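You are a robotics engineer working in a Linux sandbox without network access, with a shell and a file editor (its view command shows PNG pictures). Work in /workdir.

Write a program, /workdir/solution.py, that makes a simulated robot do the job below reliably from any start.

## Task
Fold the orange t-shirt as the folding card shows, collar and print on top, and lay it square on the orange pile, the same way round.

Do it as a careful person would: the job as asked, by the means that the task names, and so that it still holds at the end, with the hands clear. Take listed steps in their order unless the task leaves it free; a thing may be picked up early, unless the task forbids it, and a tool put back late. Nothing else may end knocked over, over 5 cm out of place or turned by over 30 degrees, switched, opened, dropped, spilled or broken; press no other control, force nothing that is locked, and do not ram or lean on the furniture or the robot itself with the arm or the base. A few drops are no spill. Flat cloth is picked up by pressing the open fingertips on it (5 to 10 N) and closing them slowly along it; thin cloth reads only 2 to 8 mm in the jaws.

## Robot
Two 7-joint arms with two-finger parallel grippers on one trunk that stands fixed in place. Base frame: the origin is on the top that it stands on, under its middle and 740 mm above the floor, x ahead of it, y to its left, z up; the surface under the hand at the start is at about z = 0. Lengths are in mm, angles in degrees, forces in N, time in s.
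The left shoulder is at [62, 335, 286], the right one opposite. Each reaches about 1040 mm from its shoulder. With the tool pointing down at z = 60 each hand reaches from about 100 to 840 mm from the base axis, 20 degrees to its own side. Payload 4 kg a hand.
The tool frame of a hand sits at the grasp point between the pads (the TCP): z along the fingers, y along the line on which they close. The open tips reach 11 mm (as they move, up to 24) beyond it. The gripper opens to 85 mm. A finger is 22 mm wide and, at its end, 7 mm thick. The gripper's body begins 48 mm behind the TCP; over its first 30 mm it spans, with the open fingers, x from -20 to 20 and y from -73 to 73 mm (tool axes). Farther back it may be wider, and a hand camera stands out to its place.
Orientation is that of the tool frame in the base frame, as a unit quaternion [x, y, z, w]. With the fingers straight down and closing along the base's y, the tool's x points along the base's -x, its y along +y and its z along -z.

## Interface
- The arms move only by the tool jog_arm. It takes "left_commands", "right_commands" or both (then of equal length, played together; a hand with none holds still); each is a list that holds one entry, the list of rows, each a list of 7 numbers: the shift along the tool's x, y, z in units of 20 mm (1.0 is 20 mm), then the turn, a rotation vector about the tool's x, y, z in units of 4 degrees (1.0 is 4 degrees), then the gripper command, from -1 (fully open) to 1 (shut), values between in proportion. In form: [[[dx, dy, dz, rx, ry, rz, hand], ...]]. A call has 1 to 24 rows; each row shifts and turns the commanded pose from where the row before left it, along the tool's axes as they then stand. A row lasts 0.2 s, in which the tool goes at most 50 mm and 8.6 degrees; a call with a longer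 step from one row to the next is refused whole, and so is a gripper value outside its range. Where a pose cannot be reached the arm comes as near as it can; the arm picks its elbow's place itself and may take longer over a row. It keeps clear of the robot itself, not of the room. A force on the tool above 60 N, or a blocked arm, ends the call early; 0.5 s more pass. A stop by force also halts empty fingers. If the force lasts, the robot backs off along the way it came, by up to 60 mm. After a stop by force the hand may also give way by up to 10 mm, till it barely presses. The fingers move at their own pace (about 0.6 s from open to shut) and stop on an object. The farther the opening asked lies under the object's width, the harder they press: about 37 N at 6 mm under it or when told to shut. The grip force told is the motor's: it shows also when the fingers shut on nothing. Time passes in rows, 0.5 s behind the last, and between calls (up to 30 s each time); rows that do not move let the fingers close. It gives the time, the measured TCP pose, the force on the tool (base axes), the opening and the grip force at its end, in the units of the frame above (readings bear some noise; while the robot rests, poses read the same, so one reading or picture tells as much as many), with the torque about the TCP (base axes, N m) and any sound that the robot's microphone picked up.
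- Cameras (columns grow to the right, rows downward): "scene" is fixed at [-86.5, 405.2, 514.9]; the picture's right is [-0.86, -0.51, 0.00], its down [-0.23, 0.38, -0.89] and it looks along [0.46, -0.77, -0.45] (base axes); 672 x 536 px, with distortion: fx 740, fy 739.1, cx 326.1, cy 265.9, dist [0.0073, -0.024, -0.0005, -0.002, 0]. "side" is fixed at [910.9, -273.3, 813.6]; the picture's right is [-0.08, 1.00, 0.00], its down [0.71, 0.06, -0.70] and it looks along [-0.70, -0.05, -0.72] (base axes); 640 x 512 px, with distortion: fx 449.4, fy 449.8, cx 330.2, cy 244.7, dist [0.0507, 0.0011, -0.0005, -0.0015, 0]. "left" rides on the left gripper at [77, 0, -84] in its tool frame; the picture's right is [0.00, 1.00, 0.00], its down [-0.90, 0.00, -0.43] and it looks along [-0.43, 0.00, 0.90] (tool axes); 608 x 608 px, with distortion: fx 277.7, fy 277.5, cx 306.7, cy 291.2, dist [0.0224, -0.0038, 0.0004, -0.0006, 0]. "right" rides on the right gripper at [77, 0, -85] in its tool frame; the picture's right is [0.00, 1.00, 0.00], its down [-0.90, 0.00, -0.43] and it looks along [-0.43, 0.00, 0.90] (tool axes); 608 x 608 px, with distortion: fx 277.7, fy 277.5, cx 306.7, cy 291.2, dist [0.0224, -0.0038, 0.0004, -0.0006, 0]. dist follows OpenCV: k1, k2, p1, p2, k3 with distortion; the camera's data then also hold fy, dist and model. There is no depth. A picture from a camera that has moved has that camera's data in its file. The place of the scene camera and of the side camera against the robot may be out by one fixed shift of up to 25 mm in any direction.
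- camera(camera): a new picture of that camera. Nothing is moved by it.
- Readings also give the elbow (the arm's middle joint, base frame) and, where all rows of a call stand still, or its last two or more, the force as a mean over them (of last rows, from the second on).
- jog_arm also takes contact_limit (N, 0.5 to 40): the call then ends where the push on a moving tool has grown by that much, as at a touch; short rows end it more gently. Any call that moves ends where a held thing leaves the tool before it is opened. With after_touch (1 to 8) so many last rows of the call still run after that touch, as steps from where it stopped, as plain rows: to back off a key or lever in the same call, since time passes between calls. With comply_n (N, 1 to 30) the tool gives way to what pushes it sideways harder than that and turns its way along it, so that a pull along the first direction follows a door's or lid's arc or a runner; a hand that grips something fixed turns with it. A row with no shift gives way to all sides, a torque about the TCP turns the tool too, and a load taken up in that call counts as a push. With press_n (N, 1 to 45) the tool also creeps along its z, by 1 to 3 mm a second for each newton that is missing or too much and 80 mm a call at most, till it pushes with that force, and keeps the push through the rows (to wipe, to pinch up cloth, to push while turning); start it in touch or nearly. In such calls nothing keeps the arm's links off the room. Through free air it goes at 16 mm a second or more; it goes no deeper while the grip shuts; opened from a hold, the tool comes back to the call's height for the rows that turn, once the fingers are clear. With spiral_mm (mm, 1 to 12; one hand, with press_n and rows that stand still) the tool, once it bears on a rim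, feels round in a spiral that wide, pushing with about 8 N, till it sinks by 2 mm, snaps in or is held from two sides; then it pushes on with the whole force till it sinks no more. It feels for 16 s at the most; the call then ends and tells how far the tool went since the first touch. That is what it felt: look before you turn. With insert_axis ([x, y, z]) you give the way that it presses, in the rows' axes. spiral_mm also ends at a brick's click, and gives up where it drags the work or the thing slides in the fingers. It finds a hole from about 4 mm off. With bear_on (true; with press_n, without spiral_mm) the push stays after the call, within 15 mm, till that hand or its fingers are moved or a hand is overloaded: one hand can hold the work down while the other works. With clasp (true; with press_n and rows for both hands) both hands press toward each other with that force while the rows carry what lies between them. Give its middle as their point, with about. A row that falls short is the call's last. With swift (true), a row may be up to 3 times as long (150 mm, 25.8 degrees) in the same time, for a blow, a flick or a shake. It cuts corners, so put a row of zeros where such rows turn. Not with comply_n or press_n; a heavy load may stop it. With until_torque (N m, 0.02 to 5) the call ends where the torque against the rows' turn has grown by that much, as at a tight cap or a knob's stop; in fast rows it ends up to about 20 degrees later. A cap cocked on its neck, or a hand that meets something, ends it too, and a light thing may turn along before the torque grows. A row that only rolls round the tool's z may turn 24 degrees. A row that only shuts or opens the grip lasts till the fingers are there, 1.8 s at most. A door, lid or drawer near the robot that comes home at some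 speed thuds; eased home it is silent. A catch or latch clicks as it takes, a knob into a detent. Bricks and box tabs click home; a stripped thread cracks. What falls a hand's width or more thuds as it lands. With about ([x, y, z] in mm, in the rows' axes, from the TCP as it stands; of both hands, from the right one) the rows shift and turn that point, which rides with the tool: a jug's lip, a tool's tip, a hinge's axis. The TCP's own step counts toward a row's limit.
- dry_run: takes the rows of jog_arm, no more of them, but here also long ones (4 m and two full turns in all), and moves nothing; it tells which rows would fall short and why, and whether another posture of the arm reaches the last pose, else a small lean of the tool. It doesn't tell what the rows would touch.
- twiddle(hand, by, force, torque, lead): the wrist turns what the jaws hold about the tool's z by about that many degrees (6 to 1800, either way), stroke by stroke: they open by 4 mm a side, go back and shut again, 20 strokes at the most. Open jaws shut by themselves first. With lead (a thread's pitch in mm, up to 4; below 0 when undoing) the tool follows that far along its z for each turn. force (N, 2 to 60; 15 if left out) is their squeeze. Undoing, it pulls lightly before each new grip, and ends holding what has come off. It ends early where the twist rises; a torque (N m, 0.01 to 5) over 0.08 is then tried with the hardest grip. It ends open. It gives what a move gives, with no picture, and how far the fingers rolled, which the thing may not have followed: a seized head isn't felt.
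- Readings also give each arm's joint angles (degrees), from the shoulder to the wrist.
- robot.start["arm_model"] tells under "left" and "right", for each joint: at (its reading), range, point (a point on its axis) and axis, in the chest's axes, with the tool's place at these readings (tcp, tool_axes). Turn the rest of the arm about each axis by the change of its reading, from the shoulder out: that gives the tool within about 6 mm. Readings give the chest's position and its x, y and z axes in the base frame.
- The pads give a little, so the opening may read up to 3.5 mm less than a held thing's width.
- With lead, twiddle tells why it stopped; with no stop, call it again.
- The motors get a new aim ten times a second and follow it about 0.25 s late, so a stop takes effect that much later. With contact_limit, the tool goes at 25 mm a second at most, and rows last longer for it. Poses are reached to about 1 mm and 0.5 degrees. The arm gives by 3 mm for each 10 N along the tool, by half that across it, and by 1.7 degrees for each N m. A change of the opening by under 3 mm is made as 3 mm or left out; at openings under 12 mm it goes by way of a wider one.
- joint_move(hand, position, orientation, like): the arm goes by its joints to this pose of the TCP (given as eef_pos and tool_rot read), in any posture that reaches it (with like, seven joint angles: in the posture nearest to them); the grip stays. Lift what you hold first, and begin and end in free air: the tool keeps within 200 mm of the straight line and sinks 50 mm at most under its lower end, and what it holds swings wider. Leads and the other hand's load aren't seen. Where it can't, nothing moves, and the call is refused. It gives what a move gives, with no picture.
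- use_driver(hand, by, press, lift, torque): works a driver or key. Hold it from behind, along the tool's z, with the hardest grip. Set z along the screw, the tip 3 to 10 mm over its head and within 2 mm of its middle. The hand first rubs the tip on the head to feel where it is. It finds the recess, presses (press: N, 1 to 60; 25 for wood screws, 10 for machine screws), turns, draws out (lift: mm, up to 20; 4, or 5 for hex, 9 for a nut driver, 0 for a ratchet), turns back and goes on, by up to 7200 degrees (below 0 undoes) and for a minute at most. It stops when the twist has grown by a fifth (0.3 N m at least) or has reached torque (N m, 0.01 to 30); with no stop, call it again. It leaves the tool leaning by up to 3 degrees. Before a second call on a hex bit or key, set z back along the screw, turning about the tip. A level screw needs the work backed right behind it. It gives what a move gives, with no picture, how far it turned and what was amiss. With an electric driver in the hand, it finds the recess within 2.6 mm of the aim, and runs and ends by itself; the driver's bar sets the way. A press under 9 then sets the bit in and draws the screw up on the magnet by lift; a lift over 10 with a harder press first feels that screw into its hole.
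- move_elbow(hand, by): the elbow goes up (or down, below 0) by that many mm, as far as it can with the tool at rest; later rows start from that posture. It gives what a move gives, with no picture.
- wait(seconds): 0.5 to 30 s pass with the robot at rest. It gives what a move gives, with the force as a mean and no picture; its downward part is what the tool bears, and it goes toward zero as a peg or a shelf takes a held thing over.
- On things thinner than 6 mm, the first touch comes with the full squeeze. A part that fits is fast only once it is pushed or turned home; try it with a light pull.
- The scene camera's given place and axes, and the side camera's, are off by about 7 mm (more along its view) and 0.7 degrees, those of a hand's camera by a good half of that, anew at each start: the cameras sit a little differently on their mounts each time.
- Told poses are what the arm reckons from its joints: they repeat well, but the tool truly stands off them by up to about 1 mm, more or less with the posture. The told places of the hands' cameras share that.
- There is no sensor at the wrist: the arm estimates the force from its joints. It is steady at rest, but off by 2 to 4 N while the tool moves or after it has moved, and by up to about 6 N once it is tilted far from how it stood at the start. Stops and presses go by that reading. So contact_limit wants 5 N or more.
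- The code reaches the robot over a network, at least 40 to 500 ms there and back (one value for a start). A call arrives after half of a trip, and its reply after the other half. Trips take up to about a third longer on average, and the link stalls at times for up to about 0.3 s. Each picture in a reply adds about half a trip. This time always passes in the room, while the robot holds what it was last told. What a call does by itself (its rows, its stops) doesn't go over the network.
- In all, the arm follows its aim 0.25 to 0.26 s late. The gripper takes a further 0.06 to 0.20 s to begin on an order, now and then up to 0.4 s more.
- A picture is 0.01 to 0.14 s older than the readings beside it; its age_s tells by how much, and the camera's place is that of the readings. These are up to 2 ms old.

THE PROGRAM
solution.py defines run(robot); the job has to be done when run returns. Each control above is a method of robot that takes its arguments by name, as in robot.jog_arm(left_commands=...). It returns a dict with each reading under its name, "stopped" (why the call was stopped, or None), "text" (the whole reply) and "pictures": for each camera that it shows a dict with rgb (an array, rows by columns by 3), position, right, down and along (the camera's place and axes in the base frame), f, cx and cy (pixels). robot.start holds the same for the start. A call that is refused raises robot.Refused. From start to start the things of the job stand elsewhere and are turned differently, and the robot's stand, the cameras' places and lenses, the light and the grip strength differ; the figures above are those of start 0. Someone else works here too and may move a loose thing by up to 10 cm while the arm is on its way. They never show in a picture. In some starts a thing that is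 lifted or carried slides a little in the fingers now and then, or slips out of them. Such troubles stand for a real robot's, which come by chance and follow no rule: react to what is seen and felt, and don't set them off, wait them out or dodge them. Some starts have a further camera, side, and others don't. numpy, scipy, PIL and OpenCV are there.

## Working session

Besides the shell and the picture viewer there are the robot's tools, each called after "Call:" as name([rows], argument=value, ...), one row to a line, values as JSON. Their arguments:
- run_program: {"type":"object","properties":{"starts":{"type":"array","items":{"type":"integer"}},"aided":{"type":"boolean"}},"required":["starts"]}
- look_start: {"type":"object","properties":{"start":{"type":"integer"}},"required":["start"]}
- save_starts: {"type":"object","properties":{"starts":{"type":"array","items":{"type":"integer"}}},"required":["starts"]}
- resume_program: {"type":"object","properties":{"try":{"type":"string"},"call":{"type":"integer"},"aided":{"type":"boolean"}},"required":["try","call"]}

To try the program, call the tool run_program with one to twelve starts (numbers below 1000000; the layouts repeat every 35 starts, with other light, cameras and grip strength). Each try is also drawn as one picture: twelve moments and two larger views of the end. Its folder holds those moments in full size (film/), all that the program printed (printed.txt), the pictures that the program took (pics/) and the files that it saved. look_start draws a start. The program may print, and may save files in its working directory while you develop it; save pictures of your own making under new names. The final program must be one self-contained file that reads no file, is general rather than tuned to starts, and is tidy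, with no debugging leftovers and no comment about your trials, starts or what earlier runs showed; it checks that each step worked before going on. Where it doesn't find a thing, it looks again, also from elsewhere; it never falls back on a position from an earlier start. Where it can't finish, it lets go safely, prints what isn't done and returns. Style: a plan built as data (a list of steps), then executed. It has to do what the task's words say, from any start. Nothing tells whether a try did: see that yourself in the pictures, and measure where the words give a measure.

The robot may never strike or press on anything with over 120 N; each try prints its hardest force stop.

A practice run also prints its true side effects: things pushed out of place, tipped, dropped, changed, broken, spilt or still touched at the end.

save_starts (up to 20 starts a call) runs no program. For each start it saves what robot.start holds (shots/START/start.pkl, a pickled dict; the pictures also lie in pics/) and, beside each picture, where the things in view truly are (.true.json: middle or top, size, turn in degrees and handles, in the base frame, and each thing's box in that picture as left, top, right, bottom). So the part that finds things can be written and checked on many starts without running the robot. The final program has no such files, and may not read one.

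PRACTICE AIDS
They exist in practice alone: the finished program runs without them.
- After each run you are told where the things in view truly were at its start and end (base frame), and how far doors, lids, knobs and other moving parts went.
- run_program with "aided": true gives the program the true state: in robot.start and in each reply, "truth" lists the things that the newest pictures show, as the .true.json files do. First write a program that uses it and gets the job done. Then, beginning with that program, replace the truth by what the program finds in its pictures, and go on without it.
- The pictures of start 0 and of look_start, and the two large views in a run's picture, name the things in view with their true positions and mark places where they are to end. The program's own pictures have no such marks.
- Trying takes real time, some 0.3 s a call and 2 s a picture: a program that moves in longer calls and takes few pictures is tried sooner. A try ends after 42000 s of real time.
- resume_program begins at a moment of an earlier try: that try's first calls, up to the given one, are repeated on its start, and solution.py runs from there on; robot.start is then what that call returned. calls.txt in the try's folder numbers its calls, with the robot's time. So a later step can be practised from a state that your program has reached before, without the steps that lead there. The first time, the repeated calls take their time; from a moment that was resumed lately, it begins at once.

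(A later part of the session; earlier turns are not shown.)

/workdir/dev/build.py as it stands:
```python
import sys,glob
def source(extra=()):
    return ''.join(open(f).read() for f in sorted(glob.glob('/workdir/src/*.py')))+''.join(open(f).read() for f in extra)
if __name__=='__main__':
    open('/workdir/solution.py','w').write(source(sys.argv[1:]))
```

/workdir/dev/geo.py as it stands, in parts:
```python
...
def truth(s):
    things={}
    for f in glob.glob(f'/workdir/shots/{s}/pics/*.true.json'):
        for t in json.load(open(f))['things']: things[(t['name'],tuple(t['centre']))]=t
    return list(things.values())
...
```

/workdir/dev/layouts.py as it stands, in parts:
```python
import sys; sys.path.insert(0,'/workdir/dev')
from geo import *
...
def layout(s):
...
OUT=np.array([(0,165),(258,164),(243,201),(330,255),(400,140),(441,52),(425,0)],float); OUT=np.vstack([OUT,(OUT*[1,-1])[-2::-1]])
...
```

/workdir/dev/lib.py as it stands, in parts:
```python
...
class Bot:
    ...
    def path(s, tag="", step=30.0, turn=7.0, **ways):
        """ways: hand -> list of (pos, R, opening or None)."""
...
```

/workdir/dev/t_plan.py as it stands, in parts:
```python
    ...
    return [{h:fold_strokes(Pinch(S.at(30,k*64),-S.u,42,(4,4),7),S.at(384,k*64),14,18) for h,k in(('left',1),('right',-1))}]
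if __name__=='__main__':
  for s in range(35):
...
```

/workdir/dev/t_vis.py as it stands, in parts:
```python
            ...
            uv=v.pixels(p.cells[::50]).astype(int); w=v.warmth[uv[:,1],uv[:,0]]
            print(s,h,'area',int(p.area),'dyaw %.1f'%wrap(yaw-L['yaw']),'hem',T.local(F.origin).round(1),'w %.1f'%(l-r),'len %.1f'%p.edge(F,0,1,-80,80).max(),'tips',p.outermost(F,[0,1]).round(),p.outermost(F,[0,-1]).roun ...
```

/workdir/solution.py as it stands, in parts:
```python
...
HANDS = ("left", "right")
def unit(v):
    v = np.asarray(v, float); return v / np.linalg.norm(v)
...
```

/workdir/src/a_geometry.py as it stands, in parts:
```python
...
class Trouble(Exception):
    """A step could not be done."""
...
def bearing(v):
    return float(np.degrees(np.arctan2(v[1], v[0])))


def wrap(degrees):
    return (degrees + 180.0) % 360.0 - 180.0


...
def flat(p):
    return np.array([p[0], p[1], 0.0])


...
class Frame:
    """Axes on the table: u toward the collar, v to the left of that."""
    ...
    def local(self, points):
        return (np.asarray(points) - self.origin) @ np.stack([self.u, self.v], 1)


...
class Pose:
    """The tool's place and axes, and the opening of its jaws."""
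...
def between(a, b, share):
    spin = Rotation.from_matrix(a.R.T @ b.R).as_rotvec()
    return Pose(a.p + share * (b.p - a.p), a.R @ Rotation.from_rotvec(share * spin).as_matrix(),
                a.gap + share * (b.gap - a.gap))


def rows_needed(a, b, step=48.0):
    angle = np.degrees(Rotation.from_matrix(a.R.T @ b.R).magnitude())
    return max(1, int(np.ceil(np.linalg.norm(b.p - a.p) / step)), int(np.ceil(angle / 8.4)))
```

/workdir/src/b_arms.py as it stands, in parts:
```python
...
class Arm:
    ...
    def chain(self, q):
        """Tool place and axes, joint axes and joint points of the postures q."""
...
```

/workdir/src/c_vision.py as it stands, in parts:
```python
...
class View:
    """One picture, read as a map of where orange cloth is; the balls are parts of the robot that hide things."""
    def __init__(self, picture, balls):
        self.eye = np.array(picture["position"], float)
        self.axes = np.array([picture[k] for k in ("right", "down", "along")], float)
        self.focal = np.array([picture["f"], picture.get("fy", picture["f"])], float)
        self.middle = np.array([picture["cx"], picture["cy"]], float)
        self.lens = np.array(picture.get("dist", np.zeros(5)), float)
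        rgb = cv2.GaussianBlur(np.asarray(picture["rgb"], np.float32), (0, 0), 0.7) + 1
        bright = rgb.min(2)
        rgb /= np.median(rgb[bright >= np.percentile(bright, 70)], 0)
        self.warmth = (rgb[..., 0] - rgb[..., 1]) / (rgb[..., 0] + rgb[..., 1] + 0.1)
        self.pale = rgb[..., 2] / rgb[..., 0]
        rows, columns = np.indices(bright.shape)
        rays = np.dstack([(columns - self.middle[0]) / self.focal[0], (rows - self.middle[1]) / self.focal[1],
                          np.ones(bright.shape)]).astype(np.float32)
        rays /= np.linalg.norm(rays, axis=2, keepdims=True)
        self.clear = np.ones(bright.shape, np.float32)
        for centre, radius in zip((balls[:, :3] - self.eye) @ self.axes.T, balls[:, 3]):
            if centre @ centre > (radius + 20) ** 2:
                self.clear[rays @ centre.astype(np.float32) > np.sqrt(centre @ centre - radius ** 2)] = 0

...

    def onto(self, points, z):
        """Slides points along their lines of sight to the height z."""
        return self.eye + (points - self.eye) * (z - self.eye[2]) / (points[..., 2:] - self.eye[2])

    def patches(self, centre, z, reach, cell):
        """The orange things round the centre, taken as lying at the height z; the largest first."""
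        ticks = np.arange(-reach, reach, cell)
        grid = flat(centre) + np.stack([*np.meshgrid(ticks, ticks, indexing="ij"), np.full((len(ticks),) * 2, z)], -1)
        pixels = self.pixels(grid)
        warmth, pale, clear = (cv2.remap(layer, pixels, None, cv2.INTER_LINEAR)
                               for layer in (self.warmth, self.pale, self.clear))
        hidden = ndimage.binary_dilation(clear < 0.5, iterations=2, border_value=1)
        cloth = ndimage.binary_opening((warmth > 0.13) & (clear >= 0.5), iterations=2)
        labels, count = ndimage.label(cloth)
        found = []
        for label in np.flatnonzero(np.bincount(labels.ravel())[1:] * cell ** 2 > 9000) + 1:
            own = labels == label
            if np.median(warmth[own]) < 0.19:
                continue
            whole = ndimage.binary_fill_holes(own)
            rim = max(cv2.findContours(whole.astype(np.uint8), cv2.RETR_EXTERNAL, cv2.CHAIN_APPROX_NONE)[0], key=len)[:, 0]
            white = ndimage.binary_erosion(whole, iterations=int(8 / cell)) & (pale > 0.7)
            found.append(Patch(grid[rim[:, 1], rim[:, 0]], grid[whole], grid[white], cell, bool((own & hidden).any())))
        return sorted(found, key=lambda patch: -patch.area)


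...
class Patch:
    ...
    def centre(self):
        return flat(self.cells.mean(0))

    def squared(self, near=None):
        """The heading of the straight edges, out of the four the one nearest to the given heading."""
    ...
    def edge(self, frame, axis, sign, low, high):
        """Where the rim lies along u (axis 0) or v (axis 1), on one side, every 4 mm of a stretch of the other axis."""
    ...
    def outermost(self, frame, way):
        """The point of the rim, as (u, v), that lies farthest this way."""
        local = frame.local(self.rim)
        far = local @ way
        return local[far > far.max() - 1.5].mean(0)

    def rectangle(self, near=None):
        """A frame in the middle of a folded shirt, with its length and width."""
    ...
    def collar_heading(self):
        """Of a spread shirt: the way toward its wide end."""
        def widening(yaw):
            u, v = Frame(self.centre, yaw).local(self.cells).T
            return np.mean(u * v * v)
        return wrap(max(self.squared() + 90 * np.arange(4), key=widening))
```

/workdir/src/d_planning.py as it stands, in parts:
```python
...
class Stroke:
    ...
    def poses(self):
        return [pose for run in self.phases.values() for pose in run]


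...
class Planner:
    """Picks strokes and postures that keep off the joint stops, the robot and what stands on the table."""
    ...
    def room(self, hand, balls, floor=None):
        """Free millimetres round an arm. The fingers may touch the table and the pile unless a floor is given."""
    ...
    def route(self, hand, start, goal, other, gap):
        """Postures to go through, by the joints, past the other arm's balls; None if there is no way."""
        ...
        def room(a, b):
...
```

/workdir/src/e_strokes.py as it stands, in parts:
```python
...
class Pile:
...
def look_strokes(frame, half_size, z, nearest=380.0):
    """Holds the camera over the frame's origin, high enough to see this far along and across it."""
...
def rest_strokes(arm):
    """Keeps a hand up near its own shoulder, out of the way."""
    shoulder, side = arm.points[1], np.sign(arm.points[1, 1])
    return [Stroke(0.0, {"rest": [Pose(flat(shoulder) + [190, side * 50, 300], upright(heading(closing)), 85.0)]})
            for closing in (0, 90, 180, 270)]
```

```bash
cd /workdir; cat > src/f_body.py <<'E'


# ---------------------------------------------------------------- moving

class Body:
    """The robot's hands and cameras, in the base frame."""

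    def __init__(self, robot):
        self.robot = robot
        self.now = robot.start
        self.planner = Planner(robot.start)
        self.asked = {hand: self.opening(hand) for hand in HANDS}

    def call(self, name, **arguments):
        self.now = getattr(self.robot, name)(**arguments)
        return self.now["stopped"]

    def pose(self, hand):
        return Pose(np.array(self.now[hand + "_eef_pos"], float),
                    Rotation.from_quat(self.now[hand + "_tool_rot"]).as_matrix(), self.asked[hand])

    def joints(self, hand):
        return np.array(self.now[hand + "_joint angles"], float)

    def opening(self, hand):
        return float(self.now[hand + "_opening"])

    def balls(self, hand, q=None):
        return self.planner.arms[hand].balls((self.joints(hand) if q is None else q)[None], self.opening(hand))[0]

    def view(self, picture):
        parts = [MAST_BALLS] + [part for hand, arm in self.planner.arms.items()
                                for part in (arm.column, np.c_[self.balls(hand), RADII])]
        return View(picture, np.vstack(parts))

    def snap(self, camera):
        return self.view(self.robot.camera(camera=camera)["pictures"][camera])

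    def play(self, paths, step=48.0, **options):
        """Leads the hands through their lists of poses together. Gives the reason if that was cut short."""
        rows, last = {hand: [] for hand in paths}, {hand: self.pose(hand) for hand in paths}
        for goals in zip(*paths.values()):
            count = max(rows_needed(last[hand], goal, step) for hand, goal in zip(paths, goals))
            for hand, goal in zip(paths, goals):
                for k in range(count):
                    a, b = last[hand], between(last[hand], goal, 1 / (count - k))
                    spin = np.degrees(Rotation.from_matrix(a.R.T @ b.R).as_rotvec())
                    grip = np.clip(1 - goal.gap / 42.5, -1, 1)
                    rows[hand].append(np.r_[a.R.T @ (b.p - a.p) / 20, spin / 4, grip].tolist())
                    last[hand] = b
        for first in range(0, max(map(len, rows.values())), 24):
            part = {hand: rows[hand][first:first + 24] for hand in paths}
            stopped = self.call("jog_arm", **{hand + "_commands": [part[hand]] for hand in paths}, **options)
            self.asked.update({hand: (1 - part[hand][-1][6]) * 42.5 for hand in paths})
            if stopped:
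                return stopped
        return None

    def choose(self, alternatives):
        """A hand that an alternative leaves out goes to rest."""
        resting = {hand: rest_strokes(arm) for hand, arm in self.planner.arms.items()}
        return self.planner.choose([{**resting, **strokes} for strokes in alternatives],
                                   {hand: self.joints(hand) for hand in HANDS})

    def itinerary(self, legs):
        """Postures for the legs (hand, goal) in turn, or None if one of them has no way."""
        at, stops = {hand: self.joints(hand) for hand in HANDS}, []
        for hand, goal in legs:
            other = HANDS[hand == "left"]
            way = self.planner.route(hand, at[hand], goal, self.balls(other, at[other]), self.opening(hand))
            if way is None:
                return None
            stops += [(hand, q) for q in way if np.abs(q - at[hand]).max() > 0.5]
            at[hand] = goal
        return stops

    def take_up(self, strokes):
        """Brings both arms, one at a time, into the postures in which their strokes begin."""
        goals = [(hand, strokes[hand].posture) for hand in HANDS]
        rests = [(hand, stroke.posture) for hand, stroke in self.choose([{}])[1].items()]
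        orders = (goals, goals[::-1], [rests[1], *goals], [rests[0], *goals[::-1]], rests + goals, rests[::-1] + goals[::-1])
        stops = next((stops for stops in map(self.itinerary, orders) if stops is not None), None)
        if stops is None:
            raise Trouble("the arms find no free way")
        for hand, q in stops:
            p, R = (part[0] for part in self.planner.arms[hand].chain(q[None])[:2])
            stopped = self.call("joint_move", hand=hand, position=p.tolist(),
                                orientation=Rotation.from_matrix(R).as_quat().tolist(), like=q.tolist())
            if stopped:
                raise Trouble(f"the {hand} arm was stopped on its way: {stopped}")

    def get_ready(self, alternatives):
        """Picks the best of the alternatives, goes to its start and gives its strokes."""
        strokes = self.choose(alternatives)[1]
        if strokes is None:
            raise Trouble("it lies out of the arms' reach")
        self.take_up(strokes)
        return strokes
E
cat > dev/dbg.py <<'E'


import time, pickle
_LOG = open("log.txt", "w", buffering=1)
def note(*a): print(*a, file=_LOG)
_call, _snap, _choose = Body.call, Body.snap, Body.choose
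COUNT = [0]
def _logged_call(s, name, **kw):
    t0 = time.time(); import sys; who = [f for f in (sys._getframe(k).f_code.co_name for k in (1, 2, 3))]
    try: r = _call(s, name, **kw)
    except s.robot.Refused as e:
        note("REFUSED", name, e); raise
    COUNT[0] += 1; L = s.now
    hs = [kw["hand"]] if "hand" in kw else [h for h in HANDS if h + "_commands" in kw] or HANDS
    note(f"[{COUNT[0]}] {name[:3]} {'<'.join(who[1:])} ({time.time()-t0:.0f}s) t={L['t']:.1f}", f"STOP {r}" if r else "", *[l[:200] for l in L['text'].splitlines() if 'reach' in l or 'clear' in l],
         *[f"| {h[0]} {np.round(s.pose(h).p,1)} F{np.round(L[h+'_force'],1)} o{L[h+'_opening']} g{L[h+'_finger_force']} j{np.round(s.joints(h)).astype(int)}" for h in hs],
         "dq %.0f" % np.abs(s.joints(kw["hand"]) - kw["like"]).max() if "like" in kw else "")
    return r
def _logged_snap(s, camera, name=None):
    r = s.robot.camera(camera=camera); COUNT[0] += 1; p = r["pictures"][camera]
    parts = np.vstack([MAST_BALLS] + [part for hand, arm in s.planner.arms.items() for part in (arm.column, np.c_[s.balls(hand), RADII])])
    q = dict(p); q["rgb"] = cv2.imencode(".png", np.asarray(p["rgb"]))[1]; q["balls"] = parts; q["truth"] = r.get("truth"); q["tool"] = (s.pose(camera).p, s.pose(camera).R) if camera in HANDS else None
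    pickle.dump(q, open(f"v{COUNT[0]:03d}_{TAG[0]}_{camera}.pkl", "wb")); note(f"[{COUNT[0]}] snap {camera} {TAG[0]}")
    s.truth = r.get("truth")
    return s.view(p)
def _logged_choose(s, alternatives):
    t0 = time.process_time(); c, ch = _choose(s, alternatives)
    if alternatives != [{}]: note("  choose %.1f" % c, ch and [(h, "pitch %d" % np.degrees(np.arcsin(x.poses[0].R[2, 0])), "room %d" % s.planner.room(h, x.balls).min()) for h, x in ch.items()], "%.1fs" % (time.process_time() - t0))
    return c, ch
TAG = ["x"]
Body.call, Body.snap, Body.choose = _logged_call, _logged_snap, _logged_choose
def things(truth): return truth["things"] if isinstance(truth, dict) else truth
def true_frame(truth):
    sh = [t for t in things(truth) if "neck" in t][0]
    oc = np.array(sh["own_corners"]); hem = (oc[0] + oc[1]) / 2
    return Frame(flat(hem), bearing(np.array(sh["neck"]) - hem))
E
cat > dev/f1.py <<'E'

def run(robot):
    b = Body(robot)
    TAG[0] = "survey"
    b.get_ready([{"right": look_strokes(Frame(np.array([380., -200, 0]), 0), np.array([280., 500]), 0)}])
    v = b.snap("right")
    P = v.patches(np.array([380., -200, 0]), 2, 700, 2.5)
    note([(p.area, p.cut, p.printed, p.centre.round()) for p in P])
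    shirt = [p for p in P if not p.printed][0]; pile = [p for p in P if p.printed][0]
    S = Frame(shirt.centre, shirt.collar_heading())
    pc = flat(v.onto(pile.white.mean(0), 62))
    b.planner.pile = Pile(Frame(pc, pile.squared()), np.array([260., 260]), 62)
    strokes = look_strokes(S, np.array([255., 290]), 0)
    for k, sub in enumerate((strokes[0:3], strokes[12:15], strokes[6:9] + strokes[18:21])):
        TAG[0] = f"flat{k}"
        try: b.get_ready([{"right": sub}]); b.snap("right")
        except (Trouble, robot.Refused) as e: note("trouble", e)
    TAG[0] = "pile"
    b.get_ready([{"right": look_strokes(Frame(pc, pile.squared()), np.array([170., 170]), 62)}]); b.snap("right")
    p = b.pose("right")
    for d in (70, -70):
        b.play({"right": [replace(p, p=p.p + d * unit(flat(p.R[:, 1])))]}); b.snap("right")
    TAG[0] = "mast"
    b.get_ready([{"right": look_strokes(Frame(np.array([60., 0, 0]), 0), np.array([50., 50]), 60, 280)}]); b.snap("right")
E
python3 dev/build.py dev/dbg.py dev/f1.py; python3 -c "import ast;ast.parse(open('solution.py').read())"
```

```text
(no output)
```

Call:
run_program(starts=[6,14,22,25,2,18], aided=true)

```text
start 6: the program ran to its end; ended at 42 s after 22 calls; force stops 0; side effects: none; picture: runs/011_start6/film.png
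truly, at the start (base frame, mm): orange t-shirt middle [261.0, -87.0, 2.0], its own corners (two of the hem, then the upper outer ends) [[203.0, -366.0, 2.0], [-22.0, -121.0, 2.0], [175.0, 177.0, 3.0], [516.0, -196.0, 3.0]], the middle of its top edge [411.0, 50.0, 2.0], 100% lying open; folded orange t-shirt middle [420.0, -413.0, 52.0], turned -61.0 degrees; folded orange t-shirt middle [425.0, -410.0, 31.0], turned -60.0 degrees; folded orange t-shirt middle [421.0, -417.0, 10.0], turned -62.0 degrees; folding card middle [885.0, -314.0, 133.0], turned -46.0 degrees
truly, at the end (base frame, mm): orange t-shirt middle [261.0, -87.0, 2.0], its own corners (two of the hem, then the upper outer ends) [[203.0, -366.0, 2.0], [-22.0, -121.0, 2.0], [175.0, 177.0, 3.0], [516.0, -196.0, 3.0]], the middle of its top edge [411.0, 50.0, 2.0], 100% lying open; tissue carton middle [184.0, 424.0, 40.0], turned -50.0 degrees

start 14: the program ran to its end; ended at 40 s after 18 calls; force stops 0; side effects: none; picture: runs/011_start14/film.png
truly, at the start (base frame, mm): orange t-shirt middle [348.0, -7.0, 2.0], its own corners (two of the hem, then the upper outer ends) [[294.0, -287.0, 2.0], [65.0, -45.0, 2.0], [259.0, 255.0, 3.0], [605.0, -112.0, 3.0]], the middle of its top edge [496.0, 132.0, 2.0], 100% lying open; folded orange t-shirt middle [440.0, -351.0, 52.0], turned -54.0 degrees; folded orange t-shirt middle [445.0, -349.0, 31.0], turned -53.0 degrees; folded orange t-shirt middle [445.0, -358.0, 10.0], turned -56.0 degrees; folding card middle [827.0, -222.0, 133.0], turned -53.0 degrees
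truly, at the end (base frame, mm): orange t-shirt middle [348.0, -7.0, 2.0], its own corners (two of the hem, then the upper outer ends) [[294.0, -287.0, 2.0], [65.0, -45.0, 2.0], [259.0, 255.0, 3.0], [605.0, -112.0, 3.0]], the middle of its top edge [496.0, 132.0, 2.0], 100% lying open; tissue carton middle [184.0, 495.0, 40.0], turned -50.0 degrees

start 22: the program ran to its end; ended at 48 s after 22 calls; force stops 0; side effects: none; picture: runs/011_start22/film.png
truly, at the start (base frame, mm): orange t-shirt middle [349.0, 75.0, 2.0], its own corners (two of the hem, then the upper outer ends) [[97.0, -58.0, 2.0], [143.0, 272.0, 2.0], [498.0, 309.0, 3.0], [428.0, -191.0, 3.0]], the middle of its top edge [550.0, 47.0, 2.0], 100% lying open; folded orange t-shirt middle [264.0, -324.0, 52.0], turned -70.0 degrees; folded orange t-shirt middle [267.0, -319.0, 31.0], turned -69.0 degrees; folded orange t-shirt middle [265.0, -324.0, 10.0], turned -72.0 degrees; folding card middle [599.0, -470.0, 133.0], turned -91.0 degrees; tissue carton middle [680.0, 520.0, 40.0], turned -95.0 degrees
truly, at the end (base frame, mm): orange t-shirt middle [349.0, 75.0, 2.0], its own corners (two of the hem, then the upper outer ends) [[97.0, -58.0, 2.0], [143.0, 272.0, 2.0], [498.0, 309.0, 3.0], [428.0, -191.0, 3.0]], the middle of its top edge [550.0, 47.0, 2.0], 100% lying open; folded orange t-shirt middle [264.0, -324.0, 52.0], turned -70.0 degrees; folded orange t-shirt middle [267.0, -319.0, 31.0], turned -69.0 degrees; folded orange t-shirt middle [265.0, -324.0, 10.0], turned -72.0 degrees

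start 25: the program ran to its end; ended at 52 s after 22 calls; force stops 0; side effects: none; picture: runs/011_start25/film.png
truly, at the start (base frame, mm): orange t-shirt middle [358.0, 36.0, 2.0], its own corners (two of the hem, then the upper outer ends) [[268.0, -235.0, 2.0], [73.0, 34.0, 2.0], [303.0, 307.0, 3.0], [598.0, -101.0, 2.0]], the middle of its top edge [522.0, 155.0, 2.0], 100% lying open; folded orange t-shirt middle [470.0, -414.0, 52.0], turned -44.0 degrees; folded orange t-shirt middle [471.0, -404.0, 31.0], turned -42.0 degrees; folded orange t-shirt middle [471.0, -415.0, 10.0], turned -45.0 degrees; folding card middle [826.0, -229.0, 133.0], turned -50.0 degrees
truly, at the end (base frame, mm): orange t-shirt middle [358.0, 36.0, 2.0], its own corners (two of the hem, then the upper outer ends) [[268.0, -235.0, 2.0], [73.0, 34.0, 2.0], [303.0, 307.0, 3.0], [598.0, -101.0, 2.0]], the middle of its top edge [522.0, 155.0, 2.0], 100% lying open; tissue carton middle [184.0, 495.0, 40.0], turned -50.0 degrees

start 2: the program ran to its end; ended at 53 s after 23 calls; force stops 0; side effects: none; picture: runs/011_start2/film.png
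truly, at the start (base frame, mm): orange t-shirt middle [364.0, -50.0, 2.0], its own corners (two of the hem, then the upper outer ends) [[112.0, -183.0, 2.0], [157.0, 146.0, 2.0], [512.0, 184.0, 3.0], [444.0, -316.0, 3.0]], the middle of its top edge [565.0, -77.0, 2.0], 100% lying open; tissue carton middle [630.0, 370.0, 40.0], turned -95.0 degrees; folding card middle [554.0, -590.0, 133.0], turned -93.0 degrees; folded orange t-shirt middle [160.0, -528.0, 52.0], turned -97.0 degrees; folded orange t-shirt middle [166.0, -529.0, 31.0], turned -96.0 degrees
truly, at the end (base frame, mm): orange t-shirt middle [364.0, -50.0, 2.0], its own corners (two of the hem, then the upper outer ends) [[112.0, -183.0, 2.0], [157.0, 146.0, 2.0], [512.0, 184.0, 3.0], [444.0, -316.0, 3.0]], the middle of its top edge [565.0, -77.0, 2.0], 100% lying open

start 18: the program ran to its end; ended at 49 s after 22 calls; force stops 0; side effects: none; picture: runs/011_start18/film.png
truly, at the start (base frame, mm): orange t-shirt middle [460.0, -86.0, 2.0], its own corners (two of the hem, then the upper outer ends) [[260.0, -290.0, 2.0], [204.0, 39.0, 2.0], [530.0, 182.0, 3.0], [616.0, -315.0, 3.0]], the middle of its top edge [660.0, -52.0, 2.0], 100% lying open; folded orange t-shirt middle [277.0, -466.0, 52.0], turned -116.0 degrees; folded orange t-shirt middle [282.0, -461.0, 31.0], turned -115.0 degrees; folded orange t-shirt middle [274.0, -463.0, 10.0], turned -117.0 degrees; folding card middle [653.0, -601.0, 133.0], turned -91.0 degrees; tissue carton middle [680.0, 370.0, 40.0], turned -95.0 degrees
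truly, at the end (base frame, mm): orange t-shirt middle [460.0, -86.0, 2.0], its own corners (two of the hem, then the upper outer ends) [[260.0, -290.0, 2.0], [204.0, 39.0, 2.0], [530.0, 182.0, 3.0], [616.0, -315.0, 3.0]], the middle of its top edge [660.0, -52.0, 2.0], 100% lying open
```

```bash
cd /workdir; cut -c1-220 runs/011_start22/log.txt; grep -h -E "REFUSED|trouble|STOP" runs/011_*/log.txt | cut -c1-300; grep -ho "dq.*" runs/011_*/log.txt | sort | uniq -c
cat > dev/snaps.py <<'E'
import sys; sys.path.insert(0,'/workdir/dev')
from geo import *
def load(f):
    p=pickle.load(open(f,'rb')); p['rgb']=cv2.imdecode(p['rgb'],1); return p
def runs(run): return sorted(glob.glob(f'/workdir/runs/{run}_start*'),key=lambda d:int(d.split('start')[1].split('_')[0]))
def sheet(ims,cols,name='a'):
    while len(ims)%cols: ims.append(np.zeros_like(ims[0]))
    cv2.imwrite(f'/workdir/view/{name}.png',np.vstack([np.hstack(ims[i:i+cols]) for i in range(0,len(ims),cols)]))
if __name__=='__main__':
    run,cols=sys.argv[1],int(sys.argv[2]); ims=[]
    for d in runs(run):
        for pat in sys.argv[3:]:
            fs=sorted(glob.glob(f'{d}/v*_{pat}*.pkl'))
            im=load(fs[0])['rgb'][:400,:,::-1].copy() if fs else np.zeros((400,608,3),np.uint8)
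            cv2.putText(im,d.split('start')[1]+' '+pat,(5,20),0,0.7,(0,255,0),2); ims.append(im)
    sheet(ims,cols)
E
python3 dev/snaps.py 011 3 survey pile
```

```text
  choose 2.7 [('left', 'pitch 0', 'room 69'), ('right', 'pitch 7', 'room 256')] 0.1s
[1] joi take_up<get_ready (3s) t=2.7  | l [247.4 384.4 300.3] F[ 1.3 -0.2 -1.1] o85.3 g0.0 j[-52 -17 -25 120  -7  76 120] dq 4
[2] joi take_up<get_ready (9s) t=11.9  | r [ 313.8 -199.4  495.2] F[ 0.3  2.2 -1.9] o85.3 g0.1 j[  1  -6 -24  77   1 102 -26] dq 1
[3] snap right survey
[(160318.75, False, False, array([350.,  79.,   0.])), (45493.75, False, True, array([ 257., -332.,    0.]))]
  choose 1.8 [('left', 'pitch 0', 'room 69'), ('right', 'pitch 7', 'room 254')] 0.0s
[4] joi take_up<get_ready (1s) t=13.4  | l [247.6 384.8 299.9] F[ 1.  -1.  -0.7] o85.3 g0.0 j[-47 -16 -21 120  -6  75 118] dq 1
[5] joi take_up<get_ready (4s) t=16.9  | r [284.6  88.7 441.9] F[ 0.1  1.  -0.9] o85.3 g0.1 j[ 54  24 -22  54  16 103 -79] dq 0
[6] snap right flat0
  choose 3.2 [('left', 'pitch 0', 'room 69'), ('right', 'pitch 3', 'room 271')] 0.0s
[7] joi take_up<get_ready (1s) t=18.2  | l [247.8 384.6 300.1] F[ 1.  -0.6 -0.6] o85.3 g0.1 j[-51 -16 -24 120  -7  75 120] dq 3
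[8] joi take_up<get_ready (10s) t=29.0  | r [381.1  22.3 447.1] F[ 0.7 -0.7 -0.1] o85.3 g0.0 j[ 28  24 -28  54   5 101 119] dq 1
[9] snap right flat1
  choose 3.5 [('left', 'pitch 0', 'room 69'), ('right', 'pitch 7', 'room 266')] 0.0s
[10] joi take_up<get_ready (1s) t=30.3  | l [247.6 384.7 300. ] F[ 1.  -1.1 -0.4] o85.3 g0.0 j[-47 -16 -21 120  -6  75 118] dq 2
[11] joi take_up<get_ready (5s) t=35.5  | r [340.2  13.6 516.1] F[ 0.8  0.5 -1.8] o85.3 g0.1 j[ 46  18  -4  46  -2 110  31] dq 3
[12] snap right flat2
  choose 0.3 [('left', 'pitch 0', 'room 69'), ('right', 'pitch 7', 'room 48')] 0.0s
[13] joi take_up<get_ready (1s) t=36.9  | l [247.8 384.7 300.1] F[ 0.7 -1.2 -0.5] o85.3 g0.0 j[-51 -16 -24 120  -7  75 120] dq 3
[14] joi take_up<get_ready (4s) t=41.0  | r [ 188.8 -349.8  348.6] F[0.3 2.4 0.2] o85.3 g0.0 j[ 13 -33  12 120   4  86  19] dq 0
[15] snap right pile
[16] jog play<run (1s) t=42.2  | r [ 214.2 -414.8  348.2] F[-1.2  2.4 -0.2] o85.3 g0.0 j[ 15 -29  27 116   9  84  31] 
[17] snap right pile
[18] jog play<run (1s) t=43.8  | r [ 163.7 -284.9  347.8] F[ 0.6 -0.4  0. ] o85.3 g0.0 j[ 10 -35  -5 120  -3  87   8] 
[19] snap right pile
  choose 0.2 [('left', 'pitch 0', 'room 69'), ('right', 'pitch 7', 'room 40')] 0.0s
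[20] joi take_up<get_ready (1s) t=45.1  | l [247.6 384.7 299.9] F[-0.1 -1.5 -0.8] o85.3 g0.0 j[-48 -16 -22 120  -6  75 119] dq 0
[21] joi take_up<get_ready (3s) t=48.1  | r [ 59.7 -66.4 246.7] F[ 1.6 -0.2 -1.1] o85.3 g0.1 j[ 58  -7 -28 125  -5  55   7] dq 2
[22] snap right mast
      9 dq 0
     32 dq 1
      1 dq 17
     14 dq 2
      1 dq 24
      7 dq 3
      3 dq 4
      1 dq 5
      1 dq 8
```

View /workdir/view/a.png

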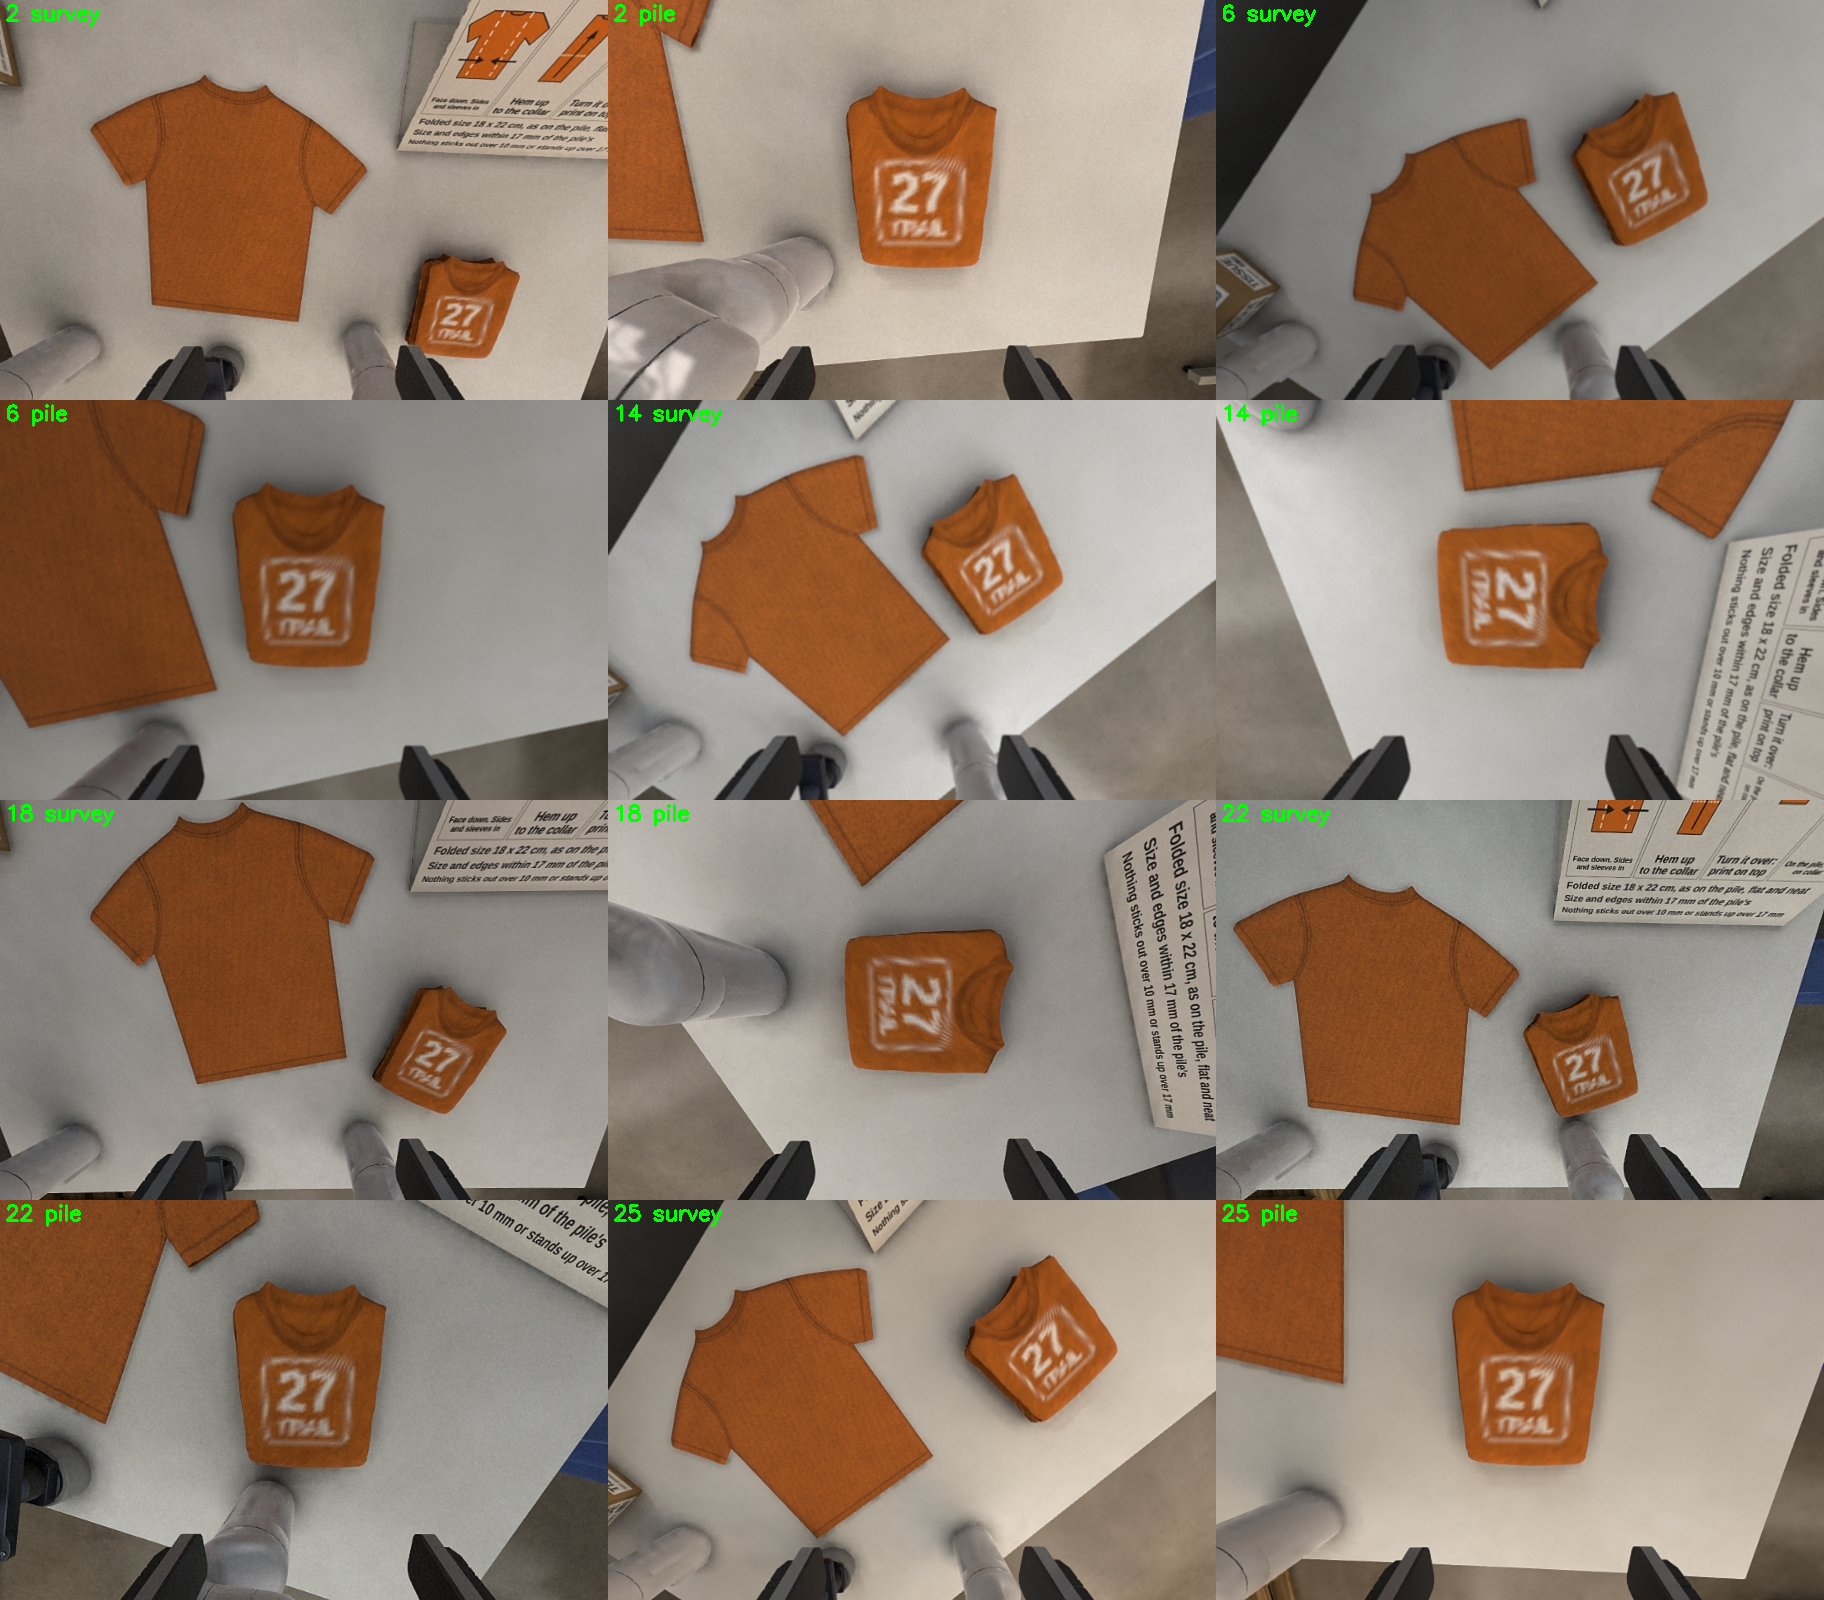

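```bash
cd /workdir; python3 - <<'E'
s=open('src/c_vision.py').read()
s=s.replace('''        self.pale = rgb[..., 2] / rgb[..., 0]
''','''        self.pale = rgb[..., 2] / rgb[..., 0]
        self.light = rgb.min(2)
''')
s=s.replace('''        pixels = self.pixels(grid)
        warmth, pale, clear = (cv2.remap(layer, pixels, None, cv2.INTER_LINEAR)
                               for layer in (self.warmth, self.pale, self.clear))
''','''        warmth, pale, clear = self.sample(grid, self.warmth, self.pale, self.clear)
''')
s=s.replace('''    def onto(self''','''    def sample(self, grid, *layers):
        pixels = self.pixels(grid)
        return [cv2.remap(layer, pixels, None, cv2.INTER_LINEAR) for layer in layers]

    def onto(self''')
s+='''

class TableMap:
    """What the pictures have shown of the top: where it is free, and where lettered things such as the card stand."""
    CELL, CORNER = 5.0, np.array([-200.0, -850.0])

    def __init__(self):
        cells = np.stack(np.indices((250, 320)), -1) * self.CELL + self.CORNER
        self.grid = np.dstack([cells, np.zeros(cells.shape[:2])])
        self.free = np.zeros(cells.shape[:2], bool)
        self.lettered = np.zeros_like(self.free)
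        self.to_edge = self.to_standing = np.full(self.free.shape, 1000.0)

    def add(self, view):
        ground = cv2.morphologyEx(view.light, cv2.MORPH_CLOSE, np.ones((7, 7)))
        ink = cv2.blur(((view.light < 0.8 * ground) & (ground > 0.5)).astype(np.float32), (5, 5))
        warmth, light, ink, clear = view.sample(self.grid, view.warmth, view.light, ink, view.clear)
        clear = ndimage.binary_erosion(clear > 0.5, iterations=2)
        cloth = ndimage.binary_dilation(ndimage.binary_fill_holes(warmth > 0.2), iterations=4)
        letters = ndimage.binary_closing((ink > 0.1) & clear & ~cloth, np.ones((4, 4)))
        letters = ndimage.binary_dilation(ndimage.binary_opening(letters, np.ones((4, 4))), np.ones((7, 7)))
        bare = ndimage.binary_opening((light > 0.45) & (np.abs(warmth) < 0.03) & ~letters, np.ones((7, 7)))
        self.free |= clear & (bare | cloth) & ~letters
        self.lettered |= letters
        standing = ndimage.binary_opening(self.lettered & ~self.free, np.ones((3, 3)))
        self.to_edge = ndimage.distance_transform_edt(ndimage.binary_closing(self.free, iterations=2)) * self.CELL
        if standing.any():
            self.to_standing = ndimage.distance_transform_edt(~standing) * self.CELL

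    def read(self, layer, points):
        index = np.clip(np.rint((points[..., :2] - self.CORNER) / self.CELL).astype(int), 0, np.array(layer.shape) - 1)
        return layer[index[..., 0], index[..., 1]]
'''
open('src/c_vision.py','w').write(s)
E
cat > dev/t_map.py <<'E'
import sys; sys.path.insert(0,'dev')
from layouts import *
from snaps import *
import build; exec(build.source())
ims=[]
for d in runs(sys.argv[1]):
    s=int(d.split('start')[1]); L=layout(s); M=TableMap(); T=Frame(L['hem'],L['yaw'])
    for f in sorted(glob.glob(d+'/v*.pkl')):
        p=load(f); v=View(p,p['balls'])
        if 'survey' in f or 'flat' in f: M.add(v)
        if 'flat' in f:
            q=v.patches(T.at(230,0),2,380,1.25)[0]
            yaw=q.collar_heading(); g=Frame(q.centre,yaw)
            hem=np.median(q.edge(g,0,-1,-100,100)); l,r=(np.median(q.edge(g,1,k,hem+20,hem+200)) for k in(1,-1)); F=Frame(g.at(hem,(l+r)/2),yaw)
            print(s,q.cut,'dyaw %.1f'%wrap(yaw-L['yaw']),'hem',(F.origin-T.origin)[:2].round(1),'w %.1f'%(l-r),'len %.1f'%q.edge(F,0,1,-80,80).max(),'tips',q.outermost(F,[0,1]).round(),q.outermost(F,[0,-1]).round())
        if 'pile' in f:
            q=[x for x in v.patches(L['pile'][0],58,220,1.0) if x.printed][0]; F,a,b=q.rectangle(L['pile'][1]); PT=Frame(*L['pile'])
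            print('   pile',q.cut,PT.local(F.origin).round(1),'%.1f %.1f %.1f'%(F.yaw-PT.yaw,a,b),'print',F.local(q.white.mean(0)).round(1),len(q.white))
    im=np.zeros(M.free.shape+(3,),np.uint8); im[M.to_edge>0]=(200,200,200); im[M.to_standing==0]=(0,0,255)
    t=L['card']; F=Frame(np.array(t['centre'])*[1,1,0],t['yaw'])
    px=lambda P:np.array([((p[:2]-M.CORNER)/5)[::-1] for p in P]).astype(np.int32)
    cv2.polylines(im,[px([F.at(i*210,j*96.5) for i,j in((1,1),(1,-1),(-1,-1),(-1,1))])],True,(0,255,0)); cv2.polylines(im,[px([T.at(*p) for p in OUT])],True,(255,0,0))
    ims.append(cv2.resize(im[::-1,::-1],None,fx=2,fy=2,interpolation=0))
sheet(ims,3)
E
python3 dev/t_map.py 011
```

```text
2 False dyaw 0.1 hem [-4.  4.] w 328.7 len 445.3 tips [333. 255.] [ 333. -256.]
2 False dyaw 0.0 hem [ 4.7 -3.8] w 328.6 len 444.3 tips [333. 256.] [ 334. -256.]
2 False dyaw 0.1 hem [-3.9 -4.2] w 328.8 len 445.3 tips [334. 256.] [ 334. -256.]
   pile False [-5.2  4. ] 1.4 213.6 174.8 print [-19.4   2.6] 2379
   pile False [-5.6  2.4] 0.7 213.2 173.4 print [-19.3   3. ] 2404
   pile False [-5.7  6.2] 1.7 213.2 177.9 print [-19.2   1.2] 2371
6 False dyaw -0.1 hem [-0.3  0.1] w 330.2 len 447.2 tips [334. 257.] [ 336. -258.]
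6 False dyaw 0.0 hem [-1.7 -0.6] w 331.1 len 447.1 tips [336. 257.] [ 336. -257.]
6 False dyaw 0.0 hem [-0.6  0.9] w 330.1 len 446.1 tips [335. 257.] [ 335. -256.]
   pile False [-2.2  1.8] 1.2 215.6 176.2 print [-19.4   2.5] 2311
   pile False [-2.1  1.3] 0.4 215.1 175.0 print [-19.7   2.8] 2291
   pile False [-2.6  3.3] 1.5 215.6 179.6 print [-19.4   1. ] 2377
14 False dyaw 0.0 hem [-3.1 13. ] w 328.6 len 446.1 tips [334. 257.] [ 333. -257.]
14 False dyaw -0.3 hem [  3.7 -11.2] w 329.8 len 444.1 tips [333. 255.] [ 335. -256.]
14 False dyaw -0.0 hem [-11.7  -3.2] w 329.0 len 443.2 tips [334. 255.] [ 333. -254.]
   pile False [-11.2   5.3] 0.9 214.6 175.5 print [-19.9   2.9] 2589
   pile False [-9.1  5.6] 1.1 216.1 175.7 print [-21.4   3.1] 2614
   pile False [-13.6   5.2] 0.3 214.4 175.2 print [-18.2   2.8] 2547
18 False dyaw 0.7 hem [-0.4  1.5] w 328.5 len 445.2 tips [333. 256.] [ 333. -255.]
18 False dyaw 0.7 hem [ 3.1 -4.4] w 328.7 len 444.2 tips [333. 256.] [ 334. -256.]
18 False dyaw 0.7 hem [-1.7 -2.5] w 328.7 len 444.1 tips [333. 256.] [ 333. -255.]
   pile False [-5.1  0.3] 2.5 213.1 174.8 print [-19.5   3. ] 2608
   pile False [-2.6 -0.5] 2.5 213.7 174.5 print [-20.7   2.8] 2632
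   pile False [-8.4  0.9] 2.1 215.1 174.5 print [-17.4   2.6] 2454
22 False dyaw -0.1 hem [6.6 0.9] w 331.4 len 449.4 tips [336. 258.] [ 335. -259.]
22 False dyaw -0.2 hem [-7.6 -0.8] w 331.7 len 448.5 tips [335. 257.] [ 337. -258.]
22 False dyaw -0.1 hem [-2.   6.5] w 332.3 len 449.5 tips [337. 259.] [ 336. -258.]
   pile False [3.6 2.1] 0.9 216.8 177.1 print [-19.4   3. ] 2471
   pile False [4.1 1.4] -0.1 217.2 176.6 print [-19.5   3.3] 2488
   pile False [3.4 4.2] 1.1 216.7 180.0 print [-19.2   1.6] 2458
25 False dyaw 0.3 hem [ 0.4 -6.4] w 330.2 len 447.1 tips [336. 257.] [ 334. -256.]
25 False dyaw 0.4 hem [2.7 5.1] w 330.7 len 447.1 tips [336. 257.] [ 334. -257.]
25 False dyaw 0.3 hem [ 7.8 -1.2] w 330.1 len 447.0 tips [336. 257.] [ 334. -256.]
   pile False [-5.5 -3.3] 2.0 214.2 175.9 print [-19.5   2.3] 2451
   pile False [-6.  -3.7] 1.2 214.3 174.9 print [-19.3   2.4] 2438
   pile False [-5.2 -1.1] 2.3 215.0 179.2 print [-19.5   0.4] 2485
```

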